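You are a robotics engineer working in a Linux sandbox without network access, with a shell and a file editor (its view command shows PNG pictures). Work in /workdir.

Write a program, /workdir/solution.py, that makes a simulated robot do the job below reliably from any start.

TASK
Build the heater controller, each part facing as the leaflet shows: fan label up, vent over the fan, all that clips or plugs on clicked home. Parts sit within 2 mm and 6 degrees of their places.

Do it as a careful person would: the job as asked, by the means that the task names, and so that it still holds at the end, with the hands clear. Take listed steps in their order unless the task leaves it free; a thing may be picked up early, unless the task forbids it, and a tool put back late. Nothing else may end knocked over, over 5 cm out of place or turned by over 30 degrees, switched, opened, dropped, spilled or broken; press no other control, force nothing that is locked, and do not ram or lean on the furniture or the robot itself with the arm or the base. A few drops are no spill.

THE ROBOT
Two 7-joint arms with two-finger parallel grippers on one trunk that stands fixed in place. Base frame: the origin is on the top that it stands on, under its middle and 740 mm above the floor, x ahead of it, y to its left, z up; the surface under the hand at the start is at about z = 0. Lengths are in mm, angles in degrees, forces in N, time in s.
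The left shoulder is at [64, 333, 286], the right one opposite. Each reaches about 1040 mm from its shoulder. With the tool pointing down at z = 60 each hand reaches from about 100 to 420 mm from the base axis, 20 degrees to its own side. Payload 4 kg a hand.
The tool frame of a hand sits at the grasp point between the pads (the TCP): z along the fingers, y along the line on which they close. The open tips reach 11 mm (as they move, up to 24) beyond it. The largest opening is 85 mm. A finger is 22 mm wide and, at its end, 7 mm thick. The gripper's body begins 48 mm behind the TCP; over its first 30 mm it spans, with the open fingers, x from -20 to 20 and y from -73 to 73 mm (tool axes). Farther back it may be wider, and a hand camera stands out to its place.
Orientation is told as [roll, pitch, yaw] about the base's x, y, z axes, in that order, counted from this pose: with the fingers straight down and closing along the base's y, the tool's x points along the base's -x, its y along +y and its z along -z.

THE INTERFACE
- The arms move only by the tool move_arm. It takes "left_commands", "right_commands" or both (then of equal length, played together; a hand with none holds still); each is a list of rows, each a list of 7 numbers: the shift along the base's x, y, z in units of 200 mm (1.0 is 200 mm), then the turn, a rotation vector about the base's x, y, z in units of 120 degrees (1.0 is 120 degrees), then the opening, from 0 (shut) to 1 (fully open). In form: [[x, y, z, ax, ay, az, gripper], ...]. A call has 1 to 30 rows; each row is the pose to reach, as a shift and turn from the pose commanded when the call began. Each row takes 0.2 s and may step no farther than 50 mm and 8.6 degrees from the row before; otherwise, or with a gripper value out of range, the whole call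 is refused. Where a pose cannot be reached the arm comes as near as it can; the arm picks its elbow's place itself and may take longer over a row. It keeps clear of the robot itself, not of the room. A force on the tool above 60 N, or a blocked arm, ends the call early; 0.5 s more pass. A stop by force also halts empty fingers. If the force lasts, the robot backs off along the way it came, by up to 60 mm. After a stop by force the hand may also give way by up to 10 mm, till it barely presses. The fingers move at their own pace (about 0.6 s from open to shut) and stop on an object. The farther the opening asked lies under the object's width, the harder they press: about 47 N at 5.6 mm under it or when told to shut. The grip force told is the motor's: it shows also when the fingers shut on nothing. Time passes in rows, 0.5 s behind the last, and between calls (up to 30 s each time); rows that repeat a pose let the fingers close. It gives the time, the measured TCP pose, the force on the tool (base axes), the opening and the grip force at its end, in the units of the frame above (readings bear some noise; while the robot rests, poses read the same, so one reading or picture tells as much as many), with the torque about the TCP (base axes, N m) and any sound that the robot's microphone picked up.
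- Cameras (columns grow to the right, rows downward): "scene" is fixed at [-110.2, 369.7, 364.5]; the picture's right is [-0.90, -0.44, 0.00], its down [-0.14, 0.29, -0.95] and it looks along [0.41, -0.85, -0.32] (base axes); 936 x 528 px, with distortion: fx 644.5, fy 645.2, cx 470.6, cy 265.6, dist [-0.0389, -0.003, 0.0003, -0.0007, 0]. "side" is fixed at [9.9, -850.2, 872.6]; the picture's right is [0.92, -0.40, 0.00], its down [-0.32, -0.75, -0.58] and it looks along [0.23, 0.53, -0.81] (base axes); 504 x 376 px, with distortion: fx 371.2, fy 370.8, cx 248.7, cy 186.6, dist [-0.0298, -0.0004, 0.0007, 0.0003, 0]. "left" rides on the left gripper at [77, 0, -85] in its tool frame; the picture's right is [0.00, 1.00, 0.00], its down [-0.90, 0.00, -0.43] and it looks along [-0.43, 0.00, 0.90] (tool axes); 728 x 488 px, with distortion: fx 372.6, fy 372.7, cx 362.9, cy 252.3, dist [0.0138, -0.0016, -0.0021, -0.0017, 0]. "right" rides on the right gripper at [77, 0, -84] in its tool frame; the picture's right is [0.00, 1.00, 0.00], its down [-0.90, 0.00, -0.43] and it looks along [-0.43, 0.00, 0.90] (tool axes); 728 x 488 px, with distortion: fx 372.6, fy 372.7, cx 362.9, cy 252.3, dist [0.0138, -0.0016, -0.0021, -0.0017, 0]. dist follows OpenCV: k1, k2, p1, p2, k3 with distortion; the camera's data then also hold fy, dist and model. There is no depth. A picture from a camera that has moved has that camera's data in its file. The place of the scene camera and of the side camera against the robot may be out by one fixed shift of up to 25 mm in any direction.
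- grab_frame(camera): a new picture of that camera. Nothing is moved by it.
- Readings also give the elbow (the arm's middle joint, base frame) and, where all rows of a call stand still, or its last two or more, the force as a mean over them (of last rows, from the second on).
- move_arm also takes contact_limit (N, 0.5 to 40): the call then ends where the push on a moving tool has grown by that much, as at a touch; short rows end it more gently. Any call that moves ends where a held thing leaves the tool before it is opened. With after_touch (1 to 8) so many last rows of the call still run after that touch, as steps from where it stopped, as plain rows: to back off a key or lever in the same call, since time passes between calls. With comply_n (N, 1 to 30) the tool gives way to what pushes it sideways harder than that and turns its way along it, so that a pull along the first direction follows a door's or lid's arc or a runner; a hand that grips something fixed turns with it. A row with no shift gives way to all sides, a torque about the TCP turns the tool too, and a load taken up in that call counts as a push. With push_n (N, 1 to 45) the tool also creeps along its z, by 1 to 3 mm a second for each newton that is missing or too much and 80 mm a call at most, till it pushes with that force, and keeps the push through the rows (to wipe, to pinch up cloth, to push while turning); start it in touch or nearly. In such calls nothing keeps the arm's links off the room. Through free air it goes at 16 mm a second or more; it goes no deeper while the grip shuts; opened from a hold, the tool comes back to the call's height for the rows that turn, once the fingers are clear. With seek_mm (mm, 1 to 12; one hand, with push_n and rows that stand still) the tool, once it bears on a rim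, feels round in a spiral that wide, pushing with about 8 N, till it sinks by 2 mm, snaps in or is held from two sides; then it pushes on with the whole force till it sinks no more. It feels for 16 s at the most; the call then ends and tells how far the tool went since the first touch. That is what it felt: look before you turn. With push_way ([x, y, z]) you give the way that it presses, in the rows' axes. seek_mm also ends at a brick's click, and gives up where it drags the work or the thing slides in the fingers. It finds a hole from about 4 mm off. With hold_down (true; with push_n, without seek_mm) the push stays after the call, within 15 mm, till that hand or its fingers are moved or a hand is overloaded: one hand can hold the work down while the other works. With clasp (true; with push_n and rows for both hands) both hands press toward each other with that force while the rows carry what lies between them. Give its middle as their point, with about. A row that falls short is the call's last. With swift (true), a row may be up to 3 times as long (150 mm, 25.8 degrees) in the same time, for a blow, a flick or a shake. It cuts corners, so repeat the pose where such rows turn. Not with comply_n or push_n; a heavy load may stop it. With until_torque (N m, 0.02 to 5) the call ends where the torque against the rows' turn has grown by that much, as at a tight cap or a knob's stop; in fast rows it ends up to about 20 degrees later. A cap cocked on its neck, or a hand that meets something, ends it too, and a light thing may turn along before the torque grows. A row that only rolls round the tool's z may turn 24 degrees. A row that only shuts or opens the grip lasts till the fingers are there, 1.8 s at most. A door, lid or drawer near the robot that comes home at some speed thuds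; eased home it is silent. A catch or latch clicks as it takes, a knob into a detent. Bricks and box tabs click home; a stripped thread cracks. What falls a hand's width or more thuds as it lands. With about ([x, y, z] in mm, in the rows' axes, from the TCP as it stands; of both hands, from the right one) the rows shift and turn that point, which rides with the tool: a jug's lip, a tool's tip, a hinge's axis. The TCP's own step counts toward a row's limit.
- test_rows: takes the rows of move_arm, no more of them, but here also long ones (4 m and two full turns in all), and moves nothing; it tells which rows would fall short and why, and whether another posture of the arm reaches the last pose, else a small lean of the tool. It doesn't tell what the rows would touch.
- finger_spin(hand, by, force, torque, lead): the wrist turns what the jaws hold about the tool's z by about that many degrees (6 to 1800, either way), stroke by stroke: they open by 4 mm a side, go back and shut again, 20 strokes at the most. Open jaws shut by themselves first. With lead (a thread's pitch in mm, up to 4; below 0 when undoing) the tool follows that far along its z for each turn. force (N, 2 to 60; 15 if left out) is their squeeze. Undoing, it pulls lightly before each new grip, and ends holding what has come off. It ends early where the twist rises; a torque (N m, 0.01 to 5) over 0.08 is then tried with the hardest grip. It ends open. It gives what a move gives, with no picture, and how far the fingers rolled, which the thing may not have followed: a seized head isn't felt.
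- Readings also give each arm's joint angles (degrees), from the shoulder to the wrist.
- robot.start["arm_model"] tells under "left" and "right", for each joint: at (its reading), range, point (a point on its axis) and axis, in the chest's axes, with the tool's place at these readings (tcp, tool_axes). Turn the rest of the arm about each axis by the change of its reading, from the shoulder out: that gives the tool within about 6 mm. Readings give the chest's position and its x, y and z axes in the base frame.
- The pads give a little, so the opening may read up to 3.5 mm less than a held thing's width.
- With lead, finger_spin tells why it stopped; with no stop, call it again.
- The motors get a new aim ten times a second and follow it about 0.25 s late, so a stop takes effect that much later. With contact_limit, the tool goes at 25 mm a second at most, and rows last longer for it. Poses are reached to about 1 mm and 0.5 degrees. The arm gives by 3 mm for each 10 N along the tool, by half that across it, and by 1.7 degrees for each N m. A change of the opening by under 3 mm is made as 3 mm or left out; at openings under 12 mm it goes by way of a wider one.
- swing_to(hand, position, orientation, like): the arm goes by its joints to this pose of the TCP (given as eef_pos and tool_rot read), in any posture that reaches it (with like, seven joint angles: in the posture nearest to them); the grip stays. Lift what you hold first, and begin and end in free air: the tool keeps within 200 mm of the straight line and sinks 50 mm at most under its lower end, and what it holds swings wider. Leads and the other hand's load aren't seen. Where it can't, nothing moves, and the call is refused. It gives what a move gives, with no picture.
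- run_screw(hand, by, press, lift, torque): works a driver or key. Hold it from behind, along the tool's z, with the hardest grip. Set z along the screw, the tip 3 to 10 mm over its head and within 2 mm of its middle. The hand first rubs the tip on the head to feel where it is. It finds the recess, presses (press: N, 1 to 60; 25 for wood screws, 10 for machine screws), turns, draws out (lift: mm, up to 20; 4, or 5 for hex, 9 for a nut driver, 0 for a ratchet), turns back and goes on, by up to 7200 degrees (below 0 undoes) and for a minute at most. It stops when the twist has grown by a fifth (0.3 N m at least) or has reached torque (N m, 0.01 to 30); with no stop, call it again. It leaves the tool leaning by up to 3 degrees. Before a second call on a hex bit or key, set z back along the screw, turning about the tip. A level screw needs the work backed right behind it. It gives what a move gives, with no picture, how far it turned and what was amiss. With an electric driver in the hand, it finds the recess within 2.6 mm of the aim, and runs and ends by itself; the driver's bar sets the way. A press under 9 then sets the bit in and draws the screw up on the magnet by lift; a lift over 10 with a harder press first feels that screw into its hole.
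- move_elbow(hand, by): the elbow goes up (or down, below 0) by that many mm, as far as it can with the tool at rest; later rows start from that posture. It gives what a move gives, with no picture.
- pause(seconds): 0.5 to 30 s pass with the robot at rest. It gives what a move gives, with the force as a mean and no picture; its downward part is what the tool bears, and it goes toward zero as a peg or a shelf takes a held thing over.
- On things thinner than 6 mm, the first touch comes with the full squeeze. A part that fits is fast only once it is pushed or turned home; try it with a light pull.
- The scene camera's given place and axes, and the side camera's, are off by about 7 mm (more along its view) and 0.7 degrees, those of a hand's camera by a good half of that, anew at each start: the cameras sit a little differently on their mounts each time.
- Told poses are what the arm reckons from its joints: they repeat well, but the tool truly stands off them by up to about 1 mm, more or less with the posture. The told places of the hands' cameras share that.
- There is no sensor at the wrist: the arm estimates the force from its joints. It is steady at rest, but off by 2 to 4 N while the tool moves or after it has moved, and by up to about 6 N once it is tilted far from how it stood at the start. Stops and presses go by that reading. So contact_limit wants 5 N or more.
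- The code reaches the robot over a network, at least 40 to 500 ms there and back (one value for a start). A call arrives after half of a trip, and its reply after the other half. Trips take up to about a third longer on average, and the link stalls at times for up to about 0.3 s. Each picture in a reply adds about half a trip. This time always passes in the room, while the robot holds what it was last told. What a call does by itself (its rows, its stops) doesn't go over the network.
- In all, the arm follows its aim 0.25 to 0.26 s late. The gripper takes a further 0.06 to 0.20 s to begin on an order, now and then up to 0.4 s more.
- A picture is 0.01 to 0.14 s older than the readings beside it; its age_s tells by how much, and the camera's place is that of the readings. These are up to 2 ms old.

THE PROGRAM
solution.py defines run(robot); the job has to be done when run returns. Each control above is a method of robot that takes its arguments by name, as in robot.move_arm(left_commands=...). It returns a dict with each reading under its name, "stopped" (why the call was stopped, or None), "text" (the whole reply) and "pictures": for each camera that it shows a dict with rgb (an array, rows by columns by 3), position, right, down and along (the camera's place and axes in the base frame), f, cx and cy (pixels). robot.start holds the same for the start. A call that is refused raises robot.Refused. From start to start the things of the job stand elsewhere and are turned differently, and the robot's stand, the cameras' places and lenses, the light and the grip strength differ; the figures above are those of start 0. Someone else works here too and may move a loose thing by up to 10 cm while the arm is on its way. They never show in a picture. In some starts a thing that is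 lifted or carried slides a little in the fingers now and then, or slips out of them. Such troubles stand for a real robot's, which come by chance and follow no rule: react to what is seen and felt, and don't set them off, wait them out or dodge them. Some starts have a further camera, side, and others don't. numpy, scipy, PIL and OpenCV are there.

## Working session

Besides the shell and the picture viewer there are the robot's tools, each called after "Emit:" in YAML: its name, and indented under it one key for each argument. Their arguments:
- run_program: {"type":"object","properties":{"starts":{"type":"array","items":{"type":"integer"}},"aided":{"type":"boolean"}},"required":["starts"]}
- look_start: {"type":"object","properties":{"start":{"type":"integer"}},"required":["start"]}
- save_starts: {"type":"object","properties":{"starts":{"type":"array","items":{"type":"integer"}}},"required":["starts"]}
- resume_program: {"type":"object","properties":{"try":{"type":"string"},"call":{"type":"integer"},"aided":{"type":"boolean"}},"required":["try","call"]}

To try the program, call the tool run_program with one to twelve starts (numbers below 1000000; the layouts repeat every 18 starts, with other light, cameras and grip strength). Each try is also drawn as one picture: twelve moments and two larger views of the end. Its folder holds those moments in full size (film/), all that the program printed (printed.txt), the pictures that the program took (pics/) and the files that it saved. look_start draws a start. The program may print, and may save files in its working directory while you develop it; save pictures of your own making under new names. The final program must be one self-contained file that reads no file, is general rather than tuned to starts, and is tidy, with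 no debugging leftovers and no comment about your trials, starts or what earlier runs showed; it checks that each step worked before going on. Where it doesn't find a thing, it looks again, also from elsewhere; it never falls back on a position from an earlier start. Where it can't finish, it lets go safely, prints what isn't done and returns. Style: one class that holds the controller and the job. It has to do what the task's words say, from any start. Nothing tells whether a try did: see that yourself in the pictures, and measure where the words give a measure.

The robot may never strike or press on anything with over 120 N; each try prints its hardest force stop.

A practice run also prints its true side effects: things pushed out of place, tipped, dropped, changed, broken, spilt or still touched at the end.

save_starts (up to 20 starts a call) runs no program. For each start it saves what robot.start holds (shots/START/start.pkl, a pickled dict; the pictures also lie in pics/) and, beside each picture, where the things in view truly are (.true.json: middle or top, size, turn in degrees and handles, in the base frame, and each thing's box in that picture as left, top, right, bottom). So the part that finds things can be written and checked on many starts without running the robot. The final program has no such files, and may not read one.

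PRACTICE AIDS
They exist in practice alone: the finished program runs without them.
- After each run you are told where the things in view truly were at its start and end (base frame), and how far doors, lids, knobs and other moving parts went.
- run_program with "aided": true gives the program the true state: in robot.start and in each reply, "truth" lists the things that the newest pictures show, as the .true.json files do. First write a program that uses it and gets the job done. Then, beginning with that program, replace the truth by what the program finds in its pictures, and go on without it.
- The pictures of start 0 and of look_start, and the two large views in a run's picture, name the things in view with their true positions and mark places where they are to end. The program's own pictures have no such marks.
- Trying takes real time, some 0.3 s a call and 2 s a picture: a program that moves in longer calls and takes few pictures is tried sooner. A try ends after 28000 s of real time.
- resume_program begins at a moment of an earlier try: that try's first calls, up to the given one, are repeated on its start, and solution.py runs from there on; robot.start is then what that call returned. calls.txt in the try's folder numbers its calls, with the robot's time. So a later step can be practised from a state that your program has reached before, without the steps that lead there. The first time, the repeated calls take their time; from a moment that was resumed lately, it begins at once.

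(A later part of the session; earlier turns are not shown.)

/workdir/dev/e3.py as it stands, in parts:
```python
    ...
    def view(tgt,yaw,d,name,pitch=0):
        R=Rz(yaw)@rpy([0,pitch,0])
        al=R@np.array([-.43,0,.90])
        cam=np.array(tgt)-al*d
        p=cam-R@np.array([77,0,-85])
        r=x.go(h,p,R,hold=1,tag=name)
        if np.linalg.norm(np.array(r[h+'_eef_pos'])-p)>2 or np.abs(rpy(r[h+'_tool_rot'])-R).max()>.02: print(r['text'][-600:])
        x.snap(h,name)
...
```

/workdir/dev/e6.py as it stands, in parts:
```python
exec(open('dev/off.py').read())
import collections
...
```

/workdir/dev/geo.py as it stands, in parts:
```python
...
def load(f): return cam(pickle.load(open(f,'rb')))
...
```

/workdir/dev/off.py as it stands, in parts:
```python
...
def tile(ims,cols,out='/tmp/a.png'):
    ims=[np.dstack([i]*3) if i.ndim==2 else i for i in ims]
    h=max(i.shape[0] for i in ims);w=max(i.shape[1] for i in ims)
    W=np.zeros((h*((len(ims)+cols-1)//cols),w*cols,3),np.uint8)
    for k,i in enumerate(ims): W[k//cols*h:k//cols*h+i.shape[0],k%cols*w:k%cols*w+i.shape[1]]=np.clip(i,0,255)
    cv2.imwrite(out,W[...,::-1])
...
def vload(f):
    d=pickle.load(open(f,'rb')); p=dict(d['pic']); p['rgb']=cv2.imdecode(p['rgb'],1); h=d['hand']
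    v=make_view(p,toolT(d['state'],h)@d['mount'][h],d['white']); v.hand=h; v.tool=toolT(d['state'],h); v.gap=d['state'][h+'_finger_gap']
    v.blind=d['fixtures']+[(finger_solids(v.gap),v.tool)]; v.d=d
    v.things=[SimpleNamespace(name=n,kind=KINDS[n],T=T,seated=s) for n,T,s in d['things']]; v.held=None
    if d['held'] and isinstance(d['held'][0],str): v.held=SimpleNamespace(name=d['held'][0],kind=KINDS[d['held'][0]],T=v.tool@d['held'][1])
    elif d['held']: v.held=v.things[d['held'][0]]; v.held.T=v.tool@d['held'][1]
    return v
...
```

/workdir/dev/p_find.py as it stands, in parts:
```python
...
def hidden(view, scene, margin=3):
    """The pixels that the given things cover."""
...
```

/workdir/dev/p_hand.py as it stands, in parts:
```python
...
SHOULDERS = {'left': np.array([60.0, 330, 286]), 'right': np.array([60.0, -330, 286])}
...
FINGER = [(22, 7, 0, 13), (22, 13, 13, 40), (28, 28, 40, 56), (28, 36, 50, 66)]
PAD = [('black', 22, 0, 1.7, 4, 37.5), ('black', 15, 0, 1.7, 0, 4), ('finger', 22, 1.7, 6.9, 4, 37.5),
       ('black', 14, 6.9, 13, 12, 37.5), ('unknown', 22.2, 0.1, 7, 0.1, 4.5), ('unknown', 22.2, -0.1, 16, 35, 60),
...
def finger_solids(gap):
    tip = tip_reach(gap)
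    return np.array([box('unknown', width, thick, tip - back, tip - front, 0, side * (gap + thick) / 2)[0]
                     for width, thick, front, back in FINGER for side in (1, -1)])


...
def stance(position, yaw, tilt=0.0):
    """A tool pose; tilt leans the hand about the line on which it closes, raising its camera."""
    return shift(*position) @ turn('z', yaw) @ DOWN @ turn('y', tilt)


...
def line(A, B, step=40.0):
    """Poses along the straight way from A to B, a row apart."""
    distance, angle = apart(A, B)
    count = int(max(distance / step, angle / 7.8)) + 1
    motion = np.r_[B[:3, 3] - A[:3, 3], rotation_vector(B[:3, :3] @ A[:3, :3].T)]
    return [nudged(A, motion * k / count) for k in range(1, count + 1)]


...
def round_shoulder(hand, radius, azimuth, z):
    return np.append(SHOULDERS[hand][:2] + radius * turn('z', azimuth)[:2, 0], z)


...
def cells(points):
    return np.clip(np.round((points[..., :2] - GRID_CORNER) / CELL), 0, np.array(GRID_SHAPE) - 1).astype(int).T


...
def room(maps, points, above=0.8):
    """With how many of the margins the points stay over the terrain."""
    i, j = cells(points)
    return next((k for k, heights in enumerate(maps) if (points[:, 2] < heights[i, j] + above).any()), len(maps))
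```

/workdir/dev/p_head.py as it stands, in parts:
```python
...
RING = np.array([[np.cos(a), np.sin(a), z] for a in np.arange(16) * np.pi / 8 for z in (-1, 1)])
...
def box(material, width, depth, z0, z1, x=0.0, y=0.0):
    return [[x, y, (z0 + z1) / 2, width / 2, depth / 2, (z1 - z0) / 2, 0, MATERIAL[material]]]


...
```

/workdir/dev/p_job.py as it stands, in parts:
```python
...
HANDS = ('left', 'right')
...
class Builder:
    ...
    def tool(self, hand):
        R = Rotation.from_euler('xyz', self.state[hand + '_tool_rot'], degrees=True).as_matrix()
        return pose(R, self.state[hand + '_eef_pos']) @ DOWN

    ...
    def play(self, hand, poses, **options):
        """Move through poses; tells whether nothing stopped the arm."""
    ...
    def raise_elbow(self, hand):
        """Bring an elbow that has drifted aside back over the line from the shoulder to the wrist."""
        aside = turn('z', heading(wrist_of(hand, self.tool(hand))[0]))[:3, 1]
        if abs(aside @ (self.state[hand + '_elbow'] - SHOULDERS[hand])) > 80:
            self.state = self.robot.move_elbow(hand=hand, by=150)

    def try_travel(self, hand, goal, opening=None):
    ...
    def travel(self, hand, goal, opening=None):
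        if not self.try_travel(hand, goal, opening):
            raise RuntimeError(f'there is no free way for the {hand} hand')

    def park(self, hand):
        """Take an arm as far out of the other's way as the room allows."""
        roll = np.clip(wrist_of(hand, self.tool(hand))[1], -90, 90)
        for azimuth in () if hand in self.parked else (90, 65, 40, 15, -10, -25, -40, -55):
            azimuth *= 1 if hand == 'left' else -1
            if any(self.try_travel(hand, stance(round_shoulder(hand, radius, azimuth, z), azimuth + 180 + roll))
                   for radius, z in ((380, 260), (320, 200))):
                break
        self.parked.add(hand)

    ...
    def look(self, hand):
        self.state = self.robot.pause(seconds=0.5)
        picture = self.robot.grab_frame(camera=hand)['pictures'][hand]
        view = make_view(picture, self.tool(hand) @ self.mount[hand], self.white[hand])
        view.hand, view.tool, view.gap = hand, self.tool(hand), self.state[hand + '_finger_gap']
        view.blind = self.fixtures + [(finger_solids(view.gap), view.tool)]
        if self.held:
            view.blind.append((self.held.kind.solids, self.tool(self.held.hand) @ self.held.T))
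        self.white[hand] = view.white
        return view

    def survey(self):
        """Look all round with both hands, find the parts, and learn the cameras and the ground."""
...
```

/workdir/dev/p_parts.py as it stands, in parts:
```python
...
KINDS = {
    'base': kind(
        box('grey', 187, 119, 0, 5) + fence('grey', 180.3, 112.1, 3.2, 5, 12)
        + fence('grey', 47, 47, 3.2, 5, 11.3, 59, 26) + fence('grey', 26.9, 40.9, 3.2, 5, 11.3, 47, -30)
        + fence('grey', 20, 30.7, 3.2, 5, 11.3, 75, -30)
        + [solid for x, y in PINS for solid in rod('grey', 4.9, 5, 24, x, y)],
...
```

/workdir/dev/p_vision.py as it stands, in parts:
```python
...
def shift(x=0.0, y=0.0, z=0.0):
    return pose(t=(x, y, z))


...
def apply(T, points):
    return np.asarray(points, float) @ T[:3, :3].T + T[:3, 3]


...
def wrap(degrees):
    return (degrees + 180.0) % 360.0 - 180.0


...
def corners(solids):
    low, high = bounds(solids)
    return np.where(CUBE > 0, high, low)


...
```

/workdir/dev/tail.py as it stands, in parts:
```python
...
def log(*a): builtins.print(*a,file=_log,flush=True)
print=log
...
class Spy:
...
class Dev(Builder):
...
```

View /tmp/a.png

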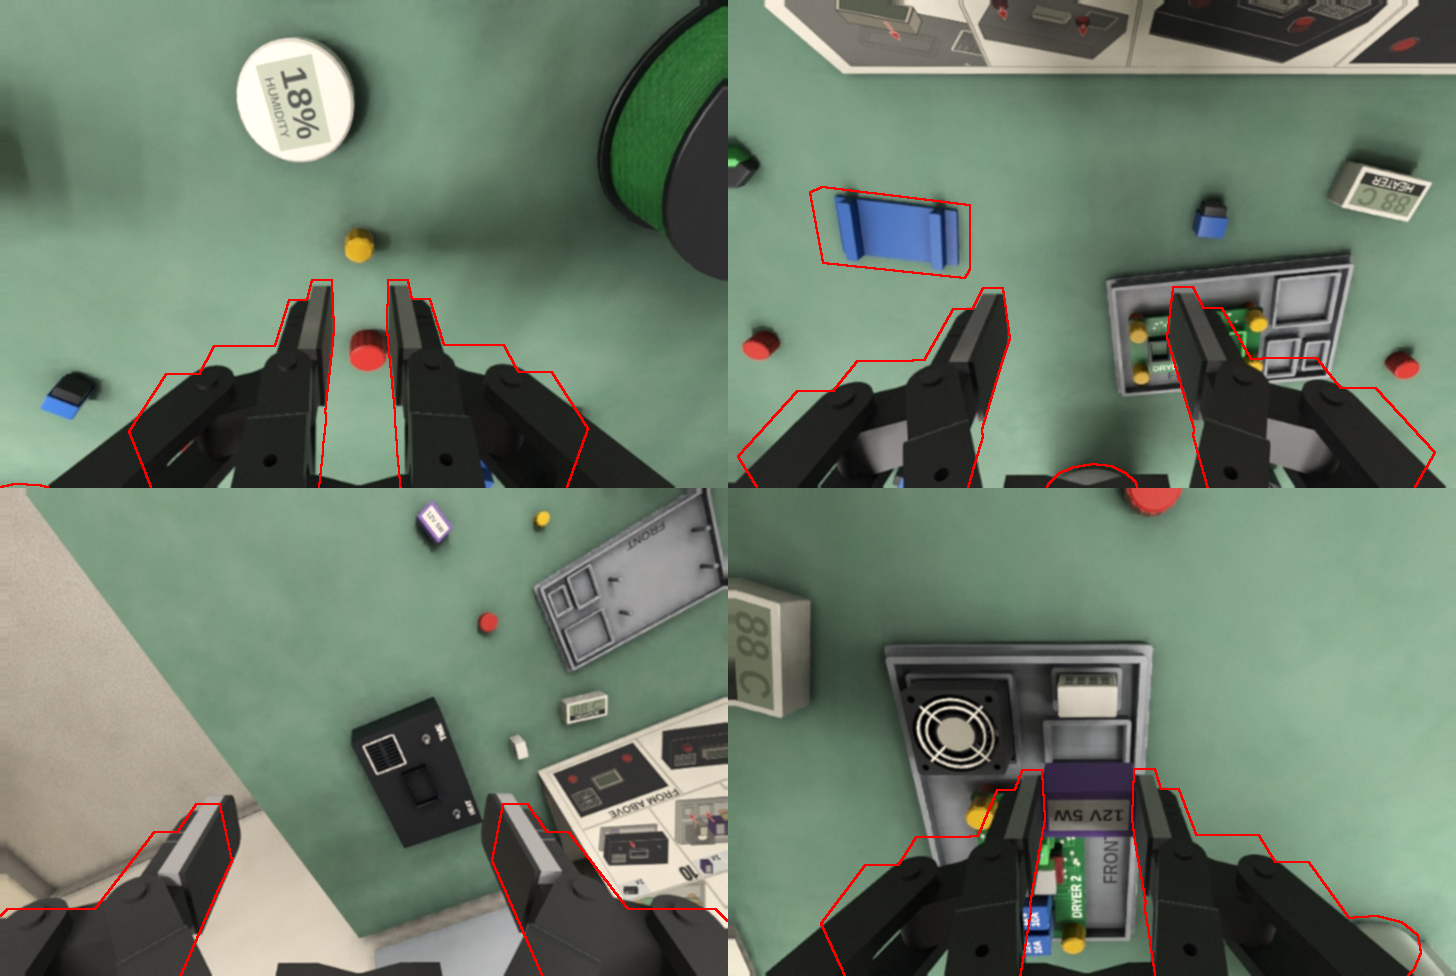

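```bash
cd /workdir && cat dev/x3.py dev/build.py; head -20 runs/012_start2/calls.txt; ls runs/012_start2 | grep -v -E '^(o|v|s)[0-9]'; cat dev/dry.py
```

```text
def run(robot):
    b=Dev(Spy(robot))
    try:
        b.survey(); hand='left'
        def J(tag): s=b.state; log(tag,s['t'],s[hand+'_eef_pos'],s[hand+'_joint angles'],s[hand+'_elbow'])
        J('start'); b.state=robot.move_elbow(hand=hand,by=100); J('elbow'); log(b.state['text'][:300])
        b.state=robot.move_elbow(hand=hand,by=100); J('elbow'); log(b.state['text'][:300])
        b.park('right')
        for tilt in (-39,-45,-52,-60,45,57):
            P=stance((0,0,0),0,min(max(tilt,-39),50))@shift(0,0,-tip_reach(22))
            held=SimpleNamespace(name='plug',kind=KINDS['plug'],hand=hand,width=22,T=inverse(P)@shift(z=-13))
            g=b.free_spot(held,min(max(tilt,-39),50),b.tool(hand),b.maps())
            g=stance(g[:3,3],yaw_of(g),tilt); g=shift(z=-apply(g,hand_points(22))[:,2].min())@g
            try:
                b.travel(hand,shift(z=30)@g,22); J(f'tilt {tilt}')
                b.state=robot.move_elbow(hand=hand,by=100); J('elbow'); log(b.state['text'][:200])
                b.glide(hand,shift(z=16)@g); f0=b.force(hand); t0=np.array(b.state[hand+'_torque'])
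                for k in range(20):
                    b.play(hand,[shift(z=-1.5)@b.tool(hand)]*2); f=b.force(hand)-f0; t=np.array(b.state[hand+'_torque'])-t0
                    if f[2]>3: log('  dz',(b.tool(hand)-g)[2,3].round(1),'z',b.tool(hand)[2,3].round(1),'tilt',tilt_of(b.tool(hand)).round(1),f,t,'lever',(np.cross(f,t)/(f@f)*1000@turn('z',yaw_of(g))[:3,:3]).round())
                    if f[2]>12: break
                b.play(hand,line(b.tool(hand),shift(z=60)@b.tool(hand)))
            except RuntimeError as e: log(e)
        P=stance(round_shoulder(hand,420,0,260),180); b.travel(hand,P); J('front')
        for like in ([170,-20,170,100,0,60,0],[0,20,0,100,0,60,0]):
            try: b.state=robot.swing_to(hand=hand,position=round_shoulder(hand,420,-20,260).tolist(),orientation=[0,0,160],like=like); J('swing'); log(b.state['text'][:200])
            except robot.Refused as e: log('refused',e)
    except Exception: log(traceback.format_exc())
import sys
src=''.join(open('/workdir/dev/p_%s.py'%n).read() for n in ('head','parts','vision','find','hand','job'))
for t in sys.argv[1:]:
    if t.endswith('.pkl'): src=src.replace('RESUME=None','RESUME=%r'%('/workdir/'+t))
    else: src+='\n\n'+open('/workdir/dev/%s.py'%t).read()
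open('/workdir/solution.py','w').write(src)
1 1.0 s move_arm
2 2.1 s move_arm
3 4.1 s move_arm
4 5.2 s pause
5 5.3 s grab_frame
6 8.5 s move_arm
7 9.6 s pause
8 9.8 s grab_frame
9 12.9 s move_arm
10 14.0 s pause
11 14.2 s grab_frame
12 17.3 s move_arm
13 18.4 s pause
14 18.6 s grab_frame
15 19.5 s move_arm
16 20.6 s pause
17 20.8 s grab_frame
18 23.9 s move_arm
19 25.0 s pause
20 25.2 s grab_frame
calls.txt
film
film.png
ground.pkl
log.txt
pics
printed.txt
solution.py
import sys,pickle,time
exec(''.join(open('dev/p_%s.py'%n).read() for n in ('head','parts','vision','find','hand','job')))
np.set_printoptions(suppress=True,precision=1)
class Fake:
    class Refused(Exception): pass
    def __init__(s,st): s.start=dict(st); s.st=dict(s.start); s.rows=0
    def test_rows(s,**k): return {}
    def move_arm(s,**k):
        h='left' if 'left_commands' in k else 'right'; rows=np.array(k[h+'_commands']); s.rows+=len(rows)+3
        R=Rotation.from_rotvec(np.r_[[[0,0,0]],rows[:,3:6]]*120,degrees=True)
        assert np.degrees((R[1:]*R[:-1].inv()).magnitude()).max()<8.6 and np.linalg.norm(np.diff(np.r_[[[0,0,0]],rows[:,:3]],axis=0),axis=1).max()<.25
        st=dict(s.st); st[h+'_eef_pos']=np.array(st[h+'_eef_pos'])+rows[-1,:3]*200
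        st[h+'_tool_rot']=(R[-1]*Rotation.from_euler('xyz',st[h+'_tool_rot'],degrees=True)).as_euler('xyz',degrees=True); st[h+'_finger_gap']=rows[-1,6]*85; st['stopped']=None
        s.st=st; return st
class Dry(Builder):
    def survey(s):
        s.ground,free,th=pickle.load(open(f'/tmp/world{s.n}.pkl','rb')); s.on_bench=free
        for h in HANDS: T=s.tool(h); s.follow(h,line(T,stance(T[:3,3],heading(wrist_of(h,T)[0])+300)))
        s.things=[SimpleNamespace(name=n,kind=KINDS[n],T=T,seated=False) for n,T in th]
    def choose(s,*a): s.last=a; return super().choose(*a)
    def look(s,h): return None
    def refit(s,*a): return True
    def refit_assembly(s,*a): return True
    def notice(s,*a): return False
    def is_gripped(s): return True
    def secure(s,*a): return True
    def raise_elbow(s,*a): pass
    def check_hold(s,*a): pass
    def push(s,hand,goal,*a): s.glide(hand,goal); return 0,True,False
    def park(s,h):
        was=h in s.parked; super().park(h)
        if not was: print(f'[{h[0]}{heading(s.tool(h)[:3,3]-SHOULDERS[h]):.0f}]',end=' ')
    def trace(s,w,*a):
        if w=='TROUBLE': raise KeyError(a[0])
        if w=='plan':
            p=a[0]; print(f"{p.thing.name[:3]}:{p.take.hand[0]}{p.take.tilt or ''}{'' if p.direct else '>%d'%p.roll}({p.cost:.0f})",end=' ')
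for n in map(int,sys.argv[1:]):
    t=time.time(); b=Dry(Fake(pickle.load(open(f'shots/{n}/start.pkl','rb')))); b.n=n; print(n,end=': ')
    try: b.build()
    except KeyError as e:
        print('FAIL',e); things,seat=b.last; th=things[0]
        ends=b.options(th.kind,b.seat_pose(th,seat),SEAT_TILTS,b.maps(th)); print('  seat',b.seat_pose(th,seat)[:3,3],[(o.hand[0],o.direction,o.tilt,round(o.cost,1)) for o in ends[:6]])
        for th in things: print('  ',th.T[:3,3],round(heading(th.T[:3,2])),[(o.hand[0],o.direction,o.tilt,round(o.cost,1)) for o in b.options(th.kind,th.T,PICK_TILTS,b.maps(th)) if th.T[2,2]>.9 or abs(o.tilt)>35][:8])
    print(' sim',round(b.robot.rows*.2),'real',round(time.time()-t))
```

```bash
cd /workdir && grep -h 'test_rows' runs/012_start{0,1,5,7,8,9}/log.txt | cut -c1-230 | head -30; grep -n -B12 -A14 -E 'TROUBLE' runs/012_start0/log.txt | cut -c1-200
```

```text
   test_rows: right hand would fall short: row 5, 6, 7, 8, 9, 10, 11, 12, 13, 14, 15 (row 5: joint 6, 7 at its end ; short by 35.0 mm and 6.0 degrees; another posture of the arm reaches the la
   test_rows: right hand would fall short: row 8, 9, 10, 11, 12, 13 (row 8: joint 6, 7 at its end ; short by 26.0 mm and 4.0 degrees; another posture of the arm reaches the last pose)
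   test_rows: right hand would fall short: row 4, 5, 6, 7, 8, 9, 10, 11, 12 (row 4: joint 6, 7 at its end ; short by 23.0 mm and 3.0 degrees; another posture of the arm reaches the last pose)
   test_rows: right hand would fall short: row 6, 7, 8, 9 (row 6: joint 6, 7 at its end ; short by 41.0 mm and 7.0 degrees; another posture of the arm reaches the last pose)
   test_rows: right hand would fall short: row 3, 4, 5, 6, 7, 8 (row 3: joint 6, 7 at its end ; short by 34.0 mm and 4.0 degrees; another posture of the arm reaches the last pose)
   test_rows: right hand would fall short: row 4, 5, 6 (row 4: joint 6, 7 at its end ; short by 30.0 mm and 5.0 degrees; another posture of the arm reaches the last pose)
   test_rows: right hand would fall short: row 2, 3, 4, 5, 6 (row 2: joint 6, 7 at its end ; short by 13.0 mm and 1.0 degrees; another posture of the arm reaches the last pose)
   test_rows: right hand would fall short: row 3, 4 (row 3: joint 6, 7 at its end ; short by 31.0 mm and 3.0 degrees; another posture of the arm reaches the last pose)
   test_rows: right hand would fall short: row 2, 3, 4, 5, 6 (row 2: joint 6, 7 at its end ; short by 12.0 mm and 1.0 degrees; another posture of the arm reaches the last pose)
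   test_rows: right hand would fall short: row 3, 4 (row 3: joint 6, 7 at its end ; short by 28.0 mm and 2.0 degrees; another posture of the arm reaches the last pose)
   test_rows: right hand would fall short: row 2, 3, 4, 5, 6, 7 (row 2: joint 6, 7 at its end ; short by 6.0 mm and 1.0 degrees; another posture of the arm reaches the last pose)
   test_rows: right hand would fall short: row 28, 29, 30 (row 28: the arm would meet the robot's body; short by 8.0 mm and 0.0 degrees; another posture of the arm reaches the last pose)
   test_rows: right hand would fall short: row 27, 28, 29 (row 27: joint 6, 7 at its end ; short by 10.0 mm and 0.0 degrees; another posture of the arm reaches the last pose)
   test_rows: left hand would fall short: row 26, 27, 28, 29, 30 (row 26: joint 2 at its end ; short by 16.0 mm and 163.0 degrees; another posture of the arm reaches the last pose)
106-   test_rows: right hand would fall short: row 5, 6, 7, 8, 9, 10, 11, 12, 13, 14, 15 (row 5: joint 6, 7 at its end ; short by 35.0 mm and 6.0 degrees; another posture of the arm reaches the la
107-   test_rows: right hand would fall short: row 8, 9, 10, 11, 12, 13 (row 8: joint 6, 7 at its end ; short by 26.0 mm and 4.0 degrees; another posture of the arm reaches the last pose)
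108-   test_rows: right hand would fall short: row 4, 5, 6, 7, 8, 9, 10, 11, 12 (row 4: joint 6, 7 at its end ; short by 23.0 mm and 3.0 degrees; another posture of the arm reaches the last pose)
109-   test_rows: right hand would fall short: row 6, 7, 8, 9 (row 6: joint 6, 7 at its end ; short by 41.0 mm and 7.0 degrees; another posture of the arm reaches the last pose)
110-   test_rows: right hand would fall short: row 3, 4, 5, 6, 7, 8 (row 3: joint 6, 7 at its end ; short by 34.0 mm and 4.0 degrees; another posture of the arm reaches the last pose)
111-   test_rows: right hand would fall short: row 4, 5, 6 (row 4: joint 6, 7 at its end ; short by 30.0 mm and 5.0 degrees; another posture of the arm reaches the last pose)
112-   test_rows: right hand would fall short: row 2, 3, 4, 5, 6 (row 2: joint 6, 7 at its end ; short by 13.0 mm and 1.0 degrees; another posture of the arm reaches the last pose)
113-   test_rows: right hand would fall short: row 3, 4 (row 3: joint 6, 7 at its end ; short by 31.0 mm and 3.0 degrees; another posture of the arm reaches the last pose)
114-   test_rows: right hand would fall short: row 2, 3, 4, 5, 6 (row 2: joint 6, 7 at its end ; short by 12.0 mm and 1.0 degrees; another posture of the arm reaches the last pose)
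115-   test_rows: right hand would fall short: row 3, 4 (row 3: joint 6, 7 at its end ; short by 28.0 mm and 2.0 degrees; another posture of the arm reaches the last pose)
116-   test_rows: right hand would fall short: row 2, 3, 4, 5, 6, 7 (row 2: joint 6, 7 at its end ; short by 6.0 mm and 1.0 degrees; another posture of the arm reaches the last pose)
117- PLAN #485 relay left dir=270 tilt=0 cost=11.6 stage roll 0 [ 188. -318.   32.] -> [277. -83.  32.]
118:  TROUBLE there is no free way for the left hand
119-   elbow right t=651.7 [-43.9, 82.8, -122.3, 131.7, -118.0, -108.0, 175.2]
120- PLAN #506 relay right dir=270 tilt=-32 cost=12.6 stage roll 0 [ 200. -311.   29.] -> [284. -72.  29.]
121-   elbow right t=662.5 [-21.5, 52.4, -62.5, 132.7, -137.6, -65.8, 133.6]
122-  v46 refit relay s=0.69 d [1.29 1.08 0.  ] 0.13 z 8.0
123-   elbow right t=680.2 [41.4, 48.7, -18.4, 94.0, -164.2, -72.6, 173.3]
124-  v47 staged relay slide=0.1 q=0.41 gap 18.9
125-  push 5.2:-1 3.0:0 0.8:-1 0.0:3 0.0:8 | left [ 0.1  -0.6  -0.09] [ 0.  0. -0.]
126-   elbow right t=702.5 [-125.2, 18.3, -46.1, 99.9, -165.8, -67.8, 172.3]
127- PLAN #537 relay left dir=90 tilt=-39 cost=8.5 stage roll 90 [270. -97.  27.] -> [288. -65.  28.]
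128-  v48 refit relay s=0.65 d [-0.69 -3.1   0.  ] -1.2 z 8.0
129-   elbow left t=729.0 [23.2, 48.9, -6.9, 116.7, -74.0, 48.2, 160.1]
130-  v49 staged relay slide=1.1 q=0.58 gap 19.2
131-  push 4.1:0 2.1:0 1.3:4 1.2:8 | left [ 0.32 -0.62  1.34] [ 0. -1.  3.]
132-   elbow left t=751.8 [-57.8, 14.4, 41.0, 102.1, -10.2, 67.2, 102.0]
```

```bash
cd /workdir && cat > /tmp/e.py <<'E'
import pickle,glob,numpy as np
for s in (0,1,2,3,5,7,8,9):
    print(s,end=' ')
    for k in (1,4,5,8):
        d=pickle.load(open(f'runs/012_start{s}/v{k:03d}.pkl','rb')); print(d['hand'][0],np.round(d['state'][d['hand']+'_joint angles']).astype(int).tolist(),end=' ')
    print()
print()
for s in (1,8):
  for f in sorted(glob.glob(f'runs/012_start{s}/v*.pkl'))[8::3]:
    d=pickle.load(open(f,'rb')); print(f[-7:-4],d['hand'][0],*np.round(d['state'][d['hand']+'_joint angles']).astype(int).tolist(),end=' | ')
  print()
E
python3 /tmp/e.py; cat runs/012_start0/printed.txt | head -5; python3 - <<'E'
import re
for s in (1,8):
    L=[l.split() for l in open(f'/workdir/runs/012_start{s}/calls.txt')]
    import collections; d=collections.Counter(); n=collections.Counter(); t=0
    for l in L: d[l[3]]+=float(l[1])-t; n[l[3]]+=1; t=float(l[1])
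    print({k:(round(v),n[k]) for k,v in d.items()})
E
```

```text
0 l [56, 16, 14, 76, -4, 88, 139] l [89, 25, 70, 78, -23, 93, -112] r [-15, 16, 28, 77, -8, 89, -127] r [-45, 17, -14, 76, 4, 88, 132] 
1 l [51, 16, 7, 76, -2, 88, 137] l [85, 22, 59, 77, -19, 91, -117] r [-9, 17, 29, 77, -8, 89, -127] r [-39, 17, -14, 76, 4, 88, 131] 
2 l [109, -24, 92, 88, 24, 91, 110] l [139, -8, 145, 88, 5, 86, -137] r [39, 16, -6, 76, 2, 88, 134] r [70, 17, 37, 77, -10, 89, -125] 
3 l [112, -30, 90, 86, 30, 94, 104] l [137, -11, 144, 85, 6, 86, -138] r [39, 16, -6, 76, 2, 88, 133] r [69, 18, 38, 77, -11, 89, -125] 
5 l [29, 17, -12, 76, 4, 88, 132] l [61, 17, 32, 77, -8, 89, -127] r [-18, 16, 27, 77, -7, 88, -128] r [-49, 17, -17, 76, 5, 88, 131] 
7 l [-23, 14, -36, 82, 8, 87, 127] l [6, 11, 3, 82, -1, 87, -134] r [8, 18, -30, 75, 9, 89, 127] r [38, 16, 14, 76, -4, 88, -131] 
8 l [1, 17, 36, 77, -10, 89, -125] l [-31, 16, -9, 76, 2, 88, 133] r [51, 16, 0, 76, 0, 88, 135] r [84, 19, 48, 77, -14, 90, -121] 
9 l [42, 16, 2, 76, 0, 88, 136] l [75, 20, 51, 78, -15, 90, -120] r [-52, 16, 28, 77, -8, 88, -127] r [-84, 17, -17, 76, 5, 88, 131] 

009 r 24 32 -13 117 12 33 30 | 012 r 27 36 -14 107 13 38 27 | 015 r 55 25 -18 134 22 29 13 | 018 r 38 31 -8 123 11 45 4 | 021 r 11 24 -14 128 22 32 50 | 024 r 25 33 -3 112 2 35 1 | 027 r 53 31 15 117 -14 34 -58 | 030 r 31 40 13 97 -18 49 -39 | 033 r 31 24 -3 136 6 32 5 | 036 r -31 41 -7 138 -30 43 174 | 039 r -21 18 -7 136 5 25 40 | 042 r 52 39 16 105 8 46 -125 | 045 r 46 33 24 112 -22 39 -28 | 048 r 50 27 8 136 18 40 21 | 051 l 78 55 8 83 67 34 -113 | 054 r 9 21 28 136 0 33 -130 | 057 r -65 27 -26 132 14 35 -30 | 060 r -62 26 -20 137 7 36 -22 | 063 r -17 29 -16 137 33 42 4 | 066 r -56 32 -10 106 12 49 28 | 069 r -27 28 -15 125 16 22 -5 | 072 r 0 28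 7 122 -7 30 10 | 075 r -16 38 25 107 -38 46 -56 | 
009 r 79 58 3 55 -3 67 0 | 012 l -4 42 7 92 -6 46 -62 | 015 l -6 25 6 130 -6 25 -58 | 018 l 4 41 7 93 -6 46 -69 | 021 l 14 33 -2 108 2 39 -61 | 024 l -12 26 -10 129 10 26 -21 | 027 l -39 41 -24 99 22 45 34 | 030 l -6 36 4 105 -4 39 56 | 033 l -2 26 9 127 -9 27 43 | 036 l 13 32 21 117 -19 35 5 | 039 l -30 45 9 116 -13 66 2 | 042 l 24 25 -3 123 2 32 16 | 045 l -10 48 -12 137 54 -46 11 | 048 l 50 23 18 125 -3 32 -76 | 051 r 65 45 10 80 -8 56 -8 | 054 r 102 39 15 96 -13 46 -41 | 057 r 83 33 -1 110 1 37 14 | 060 r 86 45 11 83 -10 53 -16 | 063 r 85 46 17 117 81 31 29 | 066 r 71 38 8 98 -6 45 -15 | 069 r 70 40 9 92 -8 48 -12 | 072 r 58 42 -4 82 3 55 -17 | 075 l 12 23 -30 122 19 39 80 | 078 r 58 51 -7 64 6 66 -5 | 081 r 61 37 -7 93 5 51 -10 | 
{'move_arm': (873, 617), 'pause': (87, 77), 'grab_frame': (10, 77), 'test_rows': (62, 80), 'move_elbow': (17, 9)}
{'move_arm': (896, 678), 'pause': (93, 82), 'grab_frame': (10, 82), 'test_rows': (63, 87), 'move_elbow': (23, 11)}
```

```bash
cd /workdir && python3 - <<'E'
import re
p='dev/p_job.py'; s=open(p).read()
s=s.replace('''        if abs(aside @ (self.state[hand + '_elbow'] - SHOULDERS[hand])) > 80:
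            self.state = self.robot.move_elbow(hand=hand, by=150)
''','''        if (abs(aside @ (self.state[hand + '_elbow'] - SHOULDERS[hand])) > 70
                or abs(self.state[hand + '_joint angles'][2]) > 45):
            self.state = self.robot.move_elbow(hand=hand, by=150)

    def is_twisted(self, hand):
        joints = self.state[hand + '_joint angles']
        return joints[1] < 0 or abs(joints[2]) > 75 or abs(joints[4]) > 115

    def untwist(self, hand):
        """Swing an arm, high over the bench, into its usual posture with no joint turned round."""
        self.park(HANDS[hand == 'left'])
        start, maps = self.tool(hand), self.maps()
        self.play(hand, line(start, shift(z=max(0, 330 - start[2, 3])) @ start))
        spots = [(azimuth, round_shoulder(hand, radius, azimuth, 350))
                 for azimuth in range(-90, 91, 15) for radius in (430, 370)]
        spots = [spot for spot in spots if room(maps, spot[1] + RING * (280, 280, 0))]
        for azimuth, position in sorted(spots, key=lambda spot: np.linalg.norm(spot[1] - start[:3, 3]))[:8]:
            try:
                self.state = self.robot.swing_to(
                    hand=hand, position=position.tolist(), orientation=[0, 0, wrap(azimuth + 180)],
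                    like=[azimuth * (1 if hand == 'right' else -1), 18, 0, 78, 0, 84, 0])
                return
            except self.robot.Refused:
                continue
''')
s=s.replace("for radius, z in ((380, 260), (320, 200))):","for radius, z in ((460, 230), (380, 230), (320, 200))):")
s=s.replace("""        view.blind = self.fixtures + [(finger_solids(view.gap), view.tool)]
""","""        view.blind = self.fixtures + [(np.r_[finger_solids(view.gap), KNUCKLES], view.tool)]
""")
open(p,'w').write(s)
p='dev/p_hand.py'; s=open(p).read()
s=s.replace("""PAD = [(""","""KNUCKLES = box('unknown', 30, 136, -85, -52)
PAD = [(""")
open(p,'w').write(s)
p='dev/off.py'; s=open(p).read()
s=s.replace("v.blind=d['fixtures']+[(finger_solids(v.gap),v.tool)]","v.blind=d['fixtures']+[(np.r_[finger_solids(v.gap),KNUCKLES],v.tool)]")
open(p,'w').write(s)
E
python3 /tmp/e.py >/dev/null; cat > /tmp/e.py <<'E'
exec(open('dev/off.py').read())
ims=[]
for f in ['runs/012_start9/v024.pkl','runs/012_start9/v039.pkl','runs/012_start9/v026.pkl','runs/012_start1/v073.pkl']:
    v=vload(f); m=hidden(v,v.blind,0); im=v.rgb.copy(); 
    e=cv2.morphologyEx(m.astype(np.uint8),cv2.MORPH_GRADIENT,np.ones((3,3),np.uint8))>0; im[e]=(255,0,0); ims.append(cv2.resize(im,None,fx=.7,fy=.7)); print(v.gap)
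tile(ims,2)
E
python3 /tmp/e.py
cat > dev/x4.py <<'E'
def run(robot):
    b=Dev(Spy(robot))
    try:
        b.survey()
        def J(tag): s=b.state; log(tag,s['t'],s[hand+'_eef_pos'],s[hand+'_tool_rot'],s[hand+'_joint angles'],b.is_twisted(hand))
        for hand in HANDS:
            J('start'); b.raise_elbow(hand); J('elbow')
            if b.is_twisted(hand): b.untwist(hand); J('untwisted')
        hand='right'; b.park('left'); J('x')
        for like in ([0,20,0,90,170,-70,170],[0,20,0,90,-165,-70,-170],[170,-20,170,90,170,-70,100]):
            b.travel(hand,stance(round_shoulder(hand,420,0,330),180)); J('front')
            try: b.state=robot.swing_to(hand=hand,position=round_shoulder(hand,420,-10,330).tolist(),orientation=[0,0,185],like=like); J('swing'); log(b.state['text'][:150])
            except robot.Refused as e: log('refused',e)
            b.untwist(hand); J('untwisted')
    except Exception: log(traceback.format_exc())
E
python3 dev/build.py tail x4
```

```text
20.8
60.1
12.9
20.0
```

View /tmp/a.png

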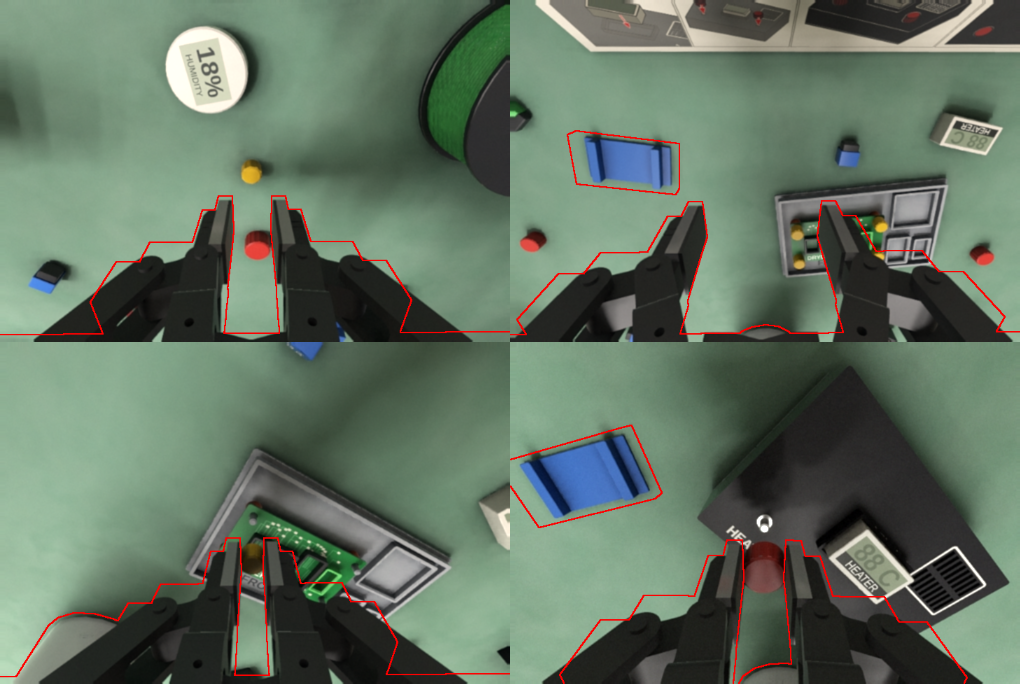

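Emit:
run_program:
  starts: [2]

```text
start 2: the program ran to its end; ended at 75 s after 33 calls; force stops 0; side effects: none; picture: runs/013_start2/film.png
truly, at the start (base frame, mm): controller base middle [207.0, 114.0, 13.0], turned -139.0 degrees; controller board middle [400.0, 256.0, 17.0], turned -145.0 degrees; cooling fan middle [152.0, 352.0, 10.0], turned -52.0 degrees; power module middle [-8.0, -88.0, 11.0], turned 170.0 degrees; humidity sensor middle [33.0, 109.0, 12.0], turned 141.0 degrees; board spacer middle [235.0, 329.0, 5.0], turned -17.0 degrees; board spacer middle [99.0, 273.0, 5.0], turned 47.0 degrees; board spacer middle [610.0, 258.0, 5.0], turned -169.0 degrees; board spacer middle [540.0, 165.0, 5.0], turned 115.0 degrees; board clip middle [351.0, 321.0, 6.0], turned -56.0 degrees; board clip middle [95.0, 47.0, 6.0], turned 17.0 degrees; board clip middle [461.0, 215.0, 6.0], turned 69.0 degrees; board clip middle [255.0, 248.0, 6.0], turned -138.0 degrees; relay middle [456.0, 447.0, 8.0], turned 141.0 degrees; relay middle [296.0, 416.0, 8.0], turned 70.0 degrees; radio module middle [619.0, 130.0, 9.0], turned 64.0 degrees
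truly, at the end (base frame, mm): controller base middle [207.0, 114.0, 13.0], turned -139.0 degrees; controller board middle [400.0, 256.0, 17.0], turned -145.0 degrees; cooling fan middle [152.0, 352.0, 10.0], turned -52.0 degrees; power module middle [-8.0, -88.0, 11.0], turned 170.0 degrees; humidity sensor middle [33.0, 109.0, 12.0], turned 141.0 degrees; board spacer middle [235.0, 329.0, 5.0], turned -17.0 degrees; board spacer middle [99.0, 273.0, 5.0], turned 47.0 degrees; board spacer middle [610.0, 258.0, 5.0], turned -169.0 degrees; board spacer middle [540.0, 165.0, 5.0], turned 115.0 degrees; board clip middle [351.0, 321.0, 6.0], turned -56.0 degrees; board clip middle [95.0, 47.0, 6.0], turned 17.0 degrees; board clip middle [461.0, 215.0, 6.0], turned 69.0 degrees; board clip middle [255.0, 248.0, 6.0], turned -138.0 degrees; relay middle [456.0, 447.0, 8.0], turned 141.0 degrees; relay middle [296.0, 416.0, 8.0], turned 70.0 degrees; radio module middle [619.0, 130.0, 9.0], turned 64.0 degrees
```

```bash
cd /workdir && cat runs/013_start2/log.txt | cut -c1-250
python3 - <<'E'
p='dev/p_hand.py'; s=open(p).read()
s=s.replace("""KNUCKLES = box('unknown', 30, 136, -85, -52)
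""","""KNUCKLES = (box('unknown', 30, 136, -85, -52)
            + box('unknown', 28, 26, -52, -38, 0, 43) + box('unknown', 28, 26, -52, -38, 0, -43))
""")
open(p,'w').write(s)
E
python3 /tmp/e.py
```

```text
survey bas0.77 spa0.66 spa0.65 spa0.65 spa0.56 boa0.64 cli0.89 cli0.89 cli0.86 cli0.86 rel0.75 rel0.71 rad0.65 plu0.63 fan0.74 sen0.76 pow0.73 hoo0.73 dis0.69 kno0.88 kno0.87
{'left': array([-3.38, -1.14, -9.81, -0.07,  0.25,  0.01]), 'right': array([-1.92, -0.59, -2.23, -0.17,  0.14,  0.04])}
start 33.9 [425.2, 384.5, 369.8] [0.2, 0.0, -36.5] [138.4, -8.0, 145.1, 87.8, 4.7, 85.5, -136.8] True
   elbow left t=59.3 [138.4, -8.0, 145.1, 87.8, 4.7, 85.5, -136.8]
elbow 59.3 [425.2, 384.5, 369.8] [0.2, 0.0, -36.5] [138.4, -8.0, 145.1, 87.8, 4.7, 85.5, -136.8] True
untwisted 70.4 [417.6, 425.3, 350.1] [0.0, 0.2, -164.9] [-13.5, 7.9, 2.0, 90.0, -0.2, 82.0, 0.3] False
start 70.4 [412.6, -34.5, 229.8] [-0.1, -0.2, 129.8] [58.7, 25.5, 28.2, 90.8, -13.0, 66.8, -78.0] False
elbow 70.4 [412.6, -34.5, 229.8] [-0.1, -0.2, 129.8] [58.7, 25.5, 28.2, 90.8, -13.0, 66.8, -78.0] False
x 74.9 [412.7, -34.6, 229.7] [-0.1, -0.2, 129.8] [58.7, 25.5, 28.2, 90.9, -13.0, 66.8, -78.0] False
Traceback (most recent call last):
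  File "solution.py", line 1671, in run
    b.travel(hand,stance(round_shoulder(hand,420,0,330),180)); J('front')
    ~~~~~~~~^^^^^^^^^^^^^^^^^^^^^^^^^^^^^^^^^^^^^^^^^^^^^^^^^
  File "solution.py", line 1082, in travel
    raise RuntimeError(f'there is no free way for the {hand} hand')
RuntimeError: there is no free way for the right hand

20.8
60.1
12.9
20.0
```

View /tmp/a.png

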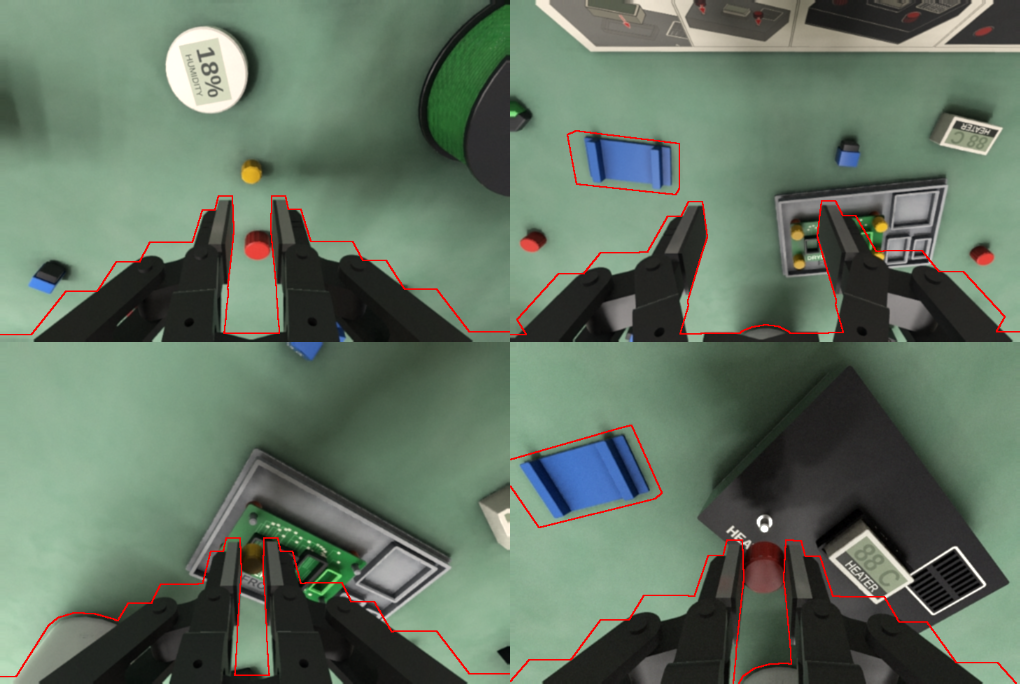

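```bash
cd /workdir && cat > dev/gm.py <<'E'
exec(open('dev/off.py').read())
ims=[]
for d in sys.argv[1:]:
    g,ob=pickle.load(open(d+'/ground.pkl','rb')); 
    im=np.dstack([np.clip(g*.8,0,255),cv2.resize(ob.astype(np.uint8)*70,g.shape[::-1],interpolation=0),(g>1000)*160]).astype(np.uint8).copy()
    v=pickle.load(open(sorted(glob.glob(d+'/v*.pkl'))[min(8,len(glob.glob(d+'/v*.pkl'))-1)],'rb'))
    for n,T,s in v['things']:
        c=cv2.convexHull(cells(apply(T,corners(KINDS[n].solids))).T[:,::-1].astype(np.int32).copy()); cv2.polylines(im,[c],True,(255,255,255),3)
    for s in SHOULDERS.values(): 
        cv2.circle(im,tuple(int(x) for x in cells(s)[::-1]),30,(255,255,0),-1); cv2.circle(im,tuple(int(x) for x in cells(s)[::-1]),int(400/1.5),(255,255,0),2)
    ims.append(cv2.resize(im[::-1,::-1],None,fx=.35,fy=.35,interpolation=cv2.INTER_AREA))
tile(ims,3)
E
python3 dev/gm.py runs/012_start{0,1,2,3,5,7,8,9}
```

```text
(no output)
```

View /tmp/a.png

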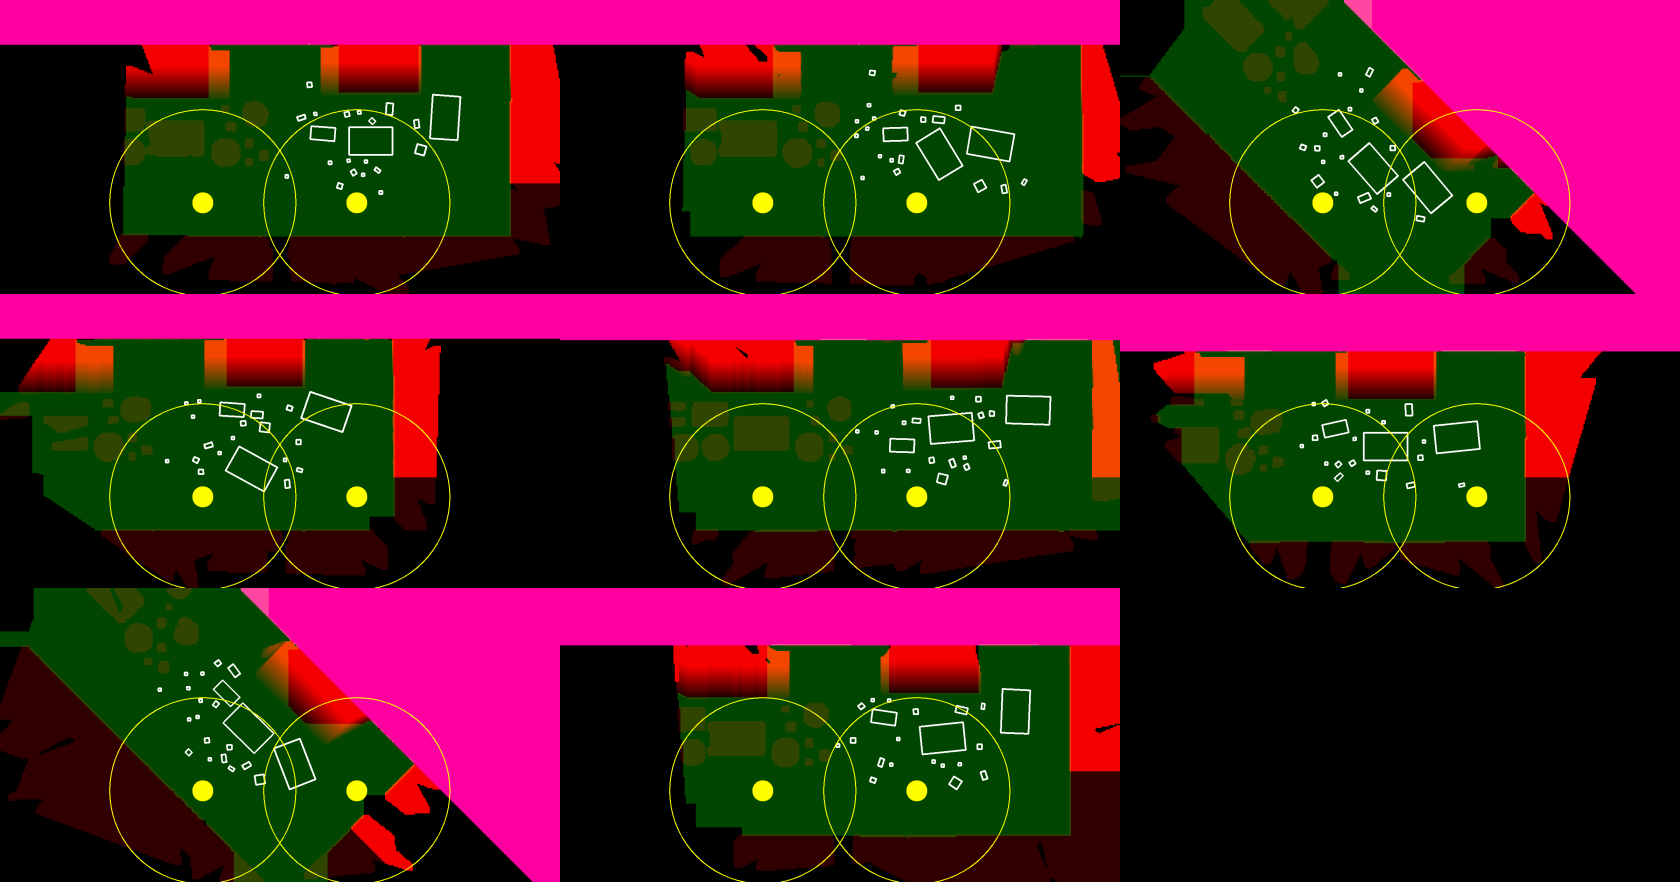

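```bash
cd /workdir && sed -i 's/for radius, z in ((460, 230), (380, 230), (320, 200))):/for radius, z in ((460, 230), (380, 230), (400, 345), (320, 200))):/' dev/p_job.py && python3 dev/build.py tail x4
```

```text
(no output)
```

Emit:
run_program:
  starts: [0]

```text
start 0: the program ran to its end; ended at 124 s after 46 calls; force stops 0; side effects: none; picture: runs/014_start0/film.png
truly, at the start (base frame, mm): controller base middle [325.0, -390.0, 13.0], turned -90.0 degrees; controller board middle [357.0, -176.0, 17.0], turned -94.0 degrees; cooling fan middle [287.0, -604.0, 10.0], turned 165.0 degrees; power module middle [398.0, -587.0, 11.0], turned 98.0 degrees; humidity sensor middle [200.0, -419.0, 12.0], turned 145.0 degrees; board spacer middle [180.0, -357.0, 5.0], turned -125.0 degrees; board spacer middle [241.0, -295.0, 5.0], turned 35.0 degrees; board spacer middle [442.0, -153.0, 5.0], turned 76.0 degrees; board spacer middle [237.0, -369.0, 5.0], turned -38.0 degrees; board clip middle [105.0, -433.0, 6.0], turned 68.0 degrees; board clip middle [174.0, -30.0, 6.0], turned 100.0 degrees; board clip middle [231.0, -215.0, 6.0], turned -161.0 degrees; board clip middle [448.0, -340.0, 6.0], turned -82.0 degrees; relay middle [190.0, -317.0, 8.0], turned 30.0 degrees; relay middle [410.0, -396.0, 8.0], turned -135.0 degrees; radio module middle [425.0, -93.0, 9.0], turned 17.0 degrees
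truly, at the end (base frame, mm): controller base middle [325.0, -390.0, 13.0], turned -90.0 degrees; controller board middle [357.0, -176.0, 17.0], turned -94.0 degrees; cooling fan middle [287.0, -604.0, 10.0], turned 165.0 degrees; power module middle [398.0, -587.0, 11.0], turned 98.0 degrees; humidity sensor middle [200.0, -419.0, 12.0], turned 145.0 degrees; board spacer middle [180.0, -357.0, 5.0], turned -125.0 degrees; board spacer middle [241.0, -295.0, 5.0], turned 35.0 degrees; board spacer middle [442.0, -153.0, 5.0], turned 76.0 degrees; board spacer middle [237.0, -369.0, 5.0], turned -38.0 degrees; board clip middle [105.0, -433.0, 6.0], turned 68.0 degrees; board clip middle [174.0, -30.0, 6.0], turned 100.0 degrees; board clip middle [231.0, -215.0, 6.0], turned -161.0 degrees; board clip middle [448.0, -340.0, 6.0], turned -82.0 degrees; relay middle [190.0, -317.0, 8.0], turned 30.0 degrees; relay middle [410.0, -396.0, 8.0], turned -135.0 degrees; radio module middle [425.0, -93.0, 9.0], turned 17.0 degrees
```

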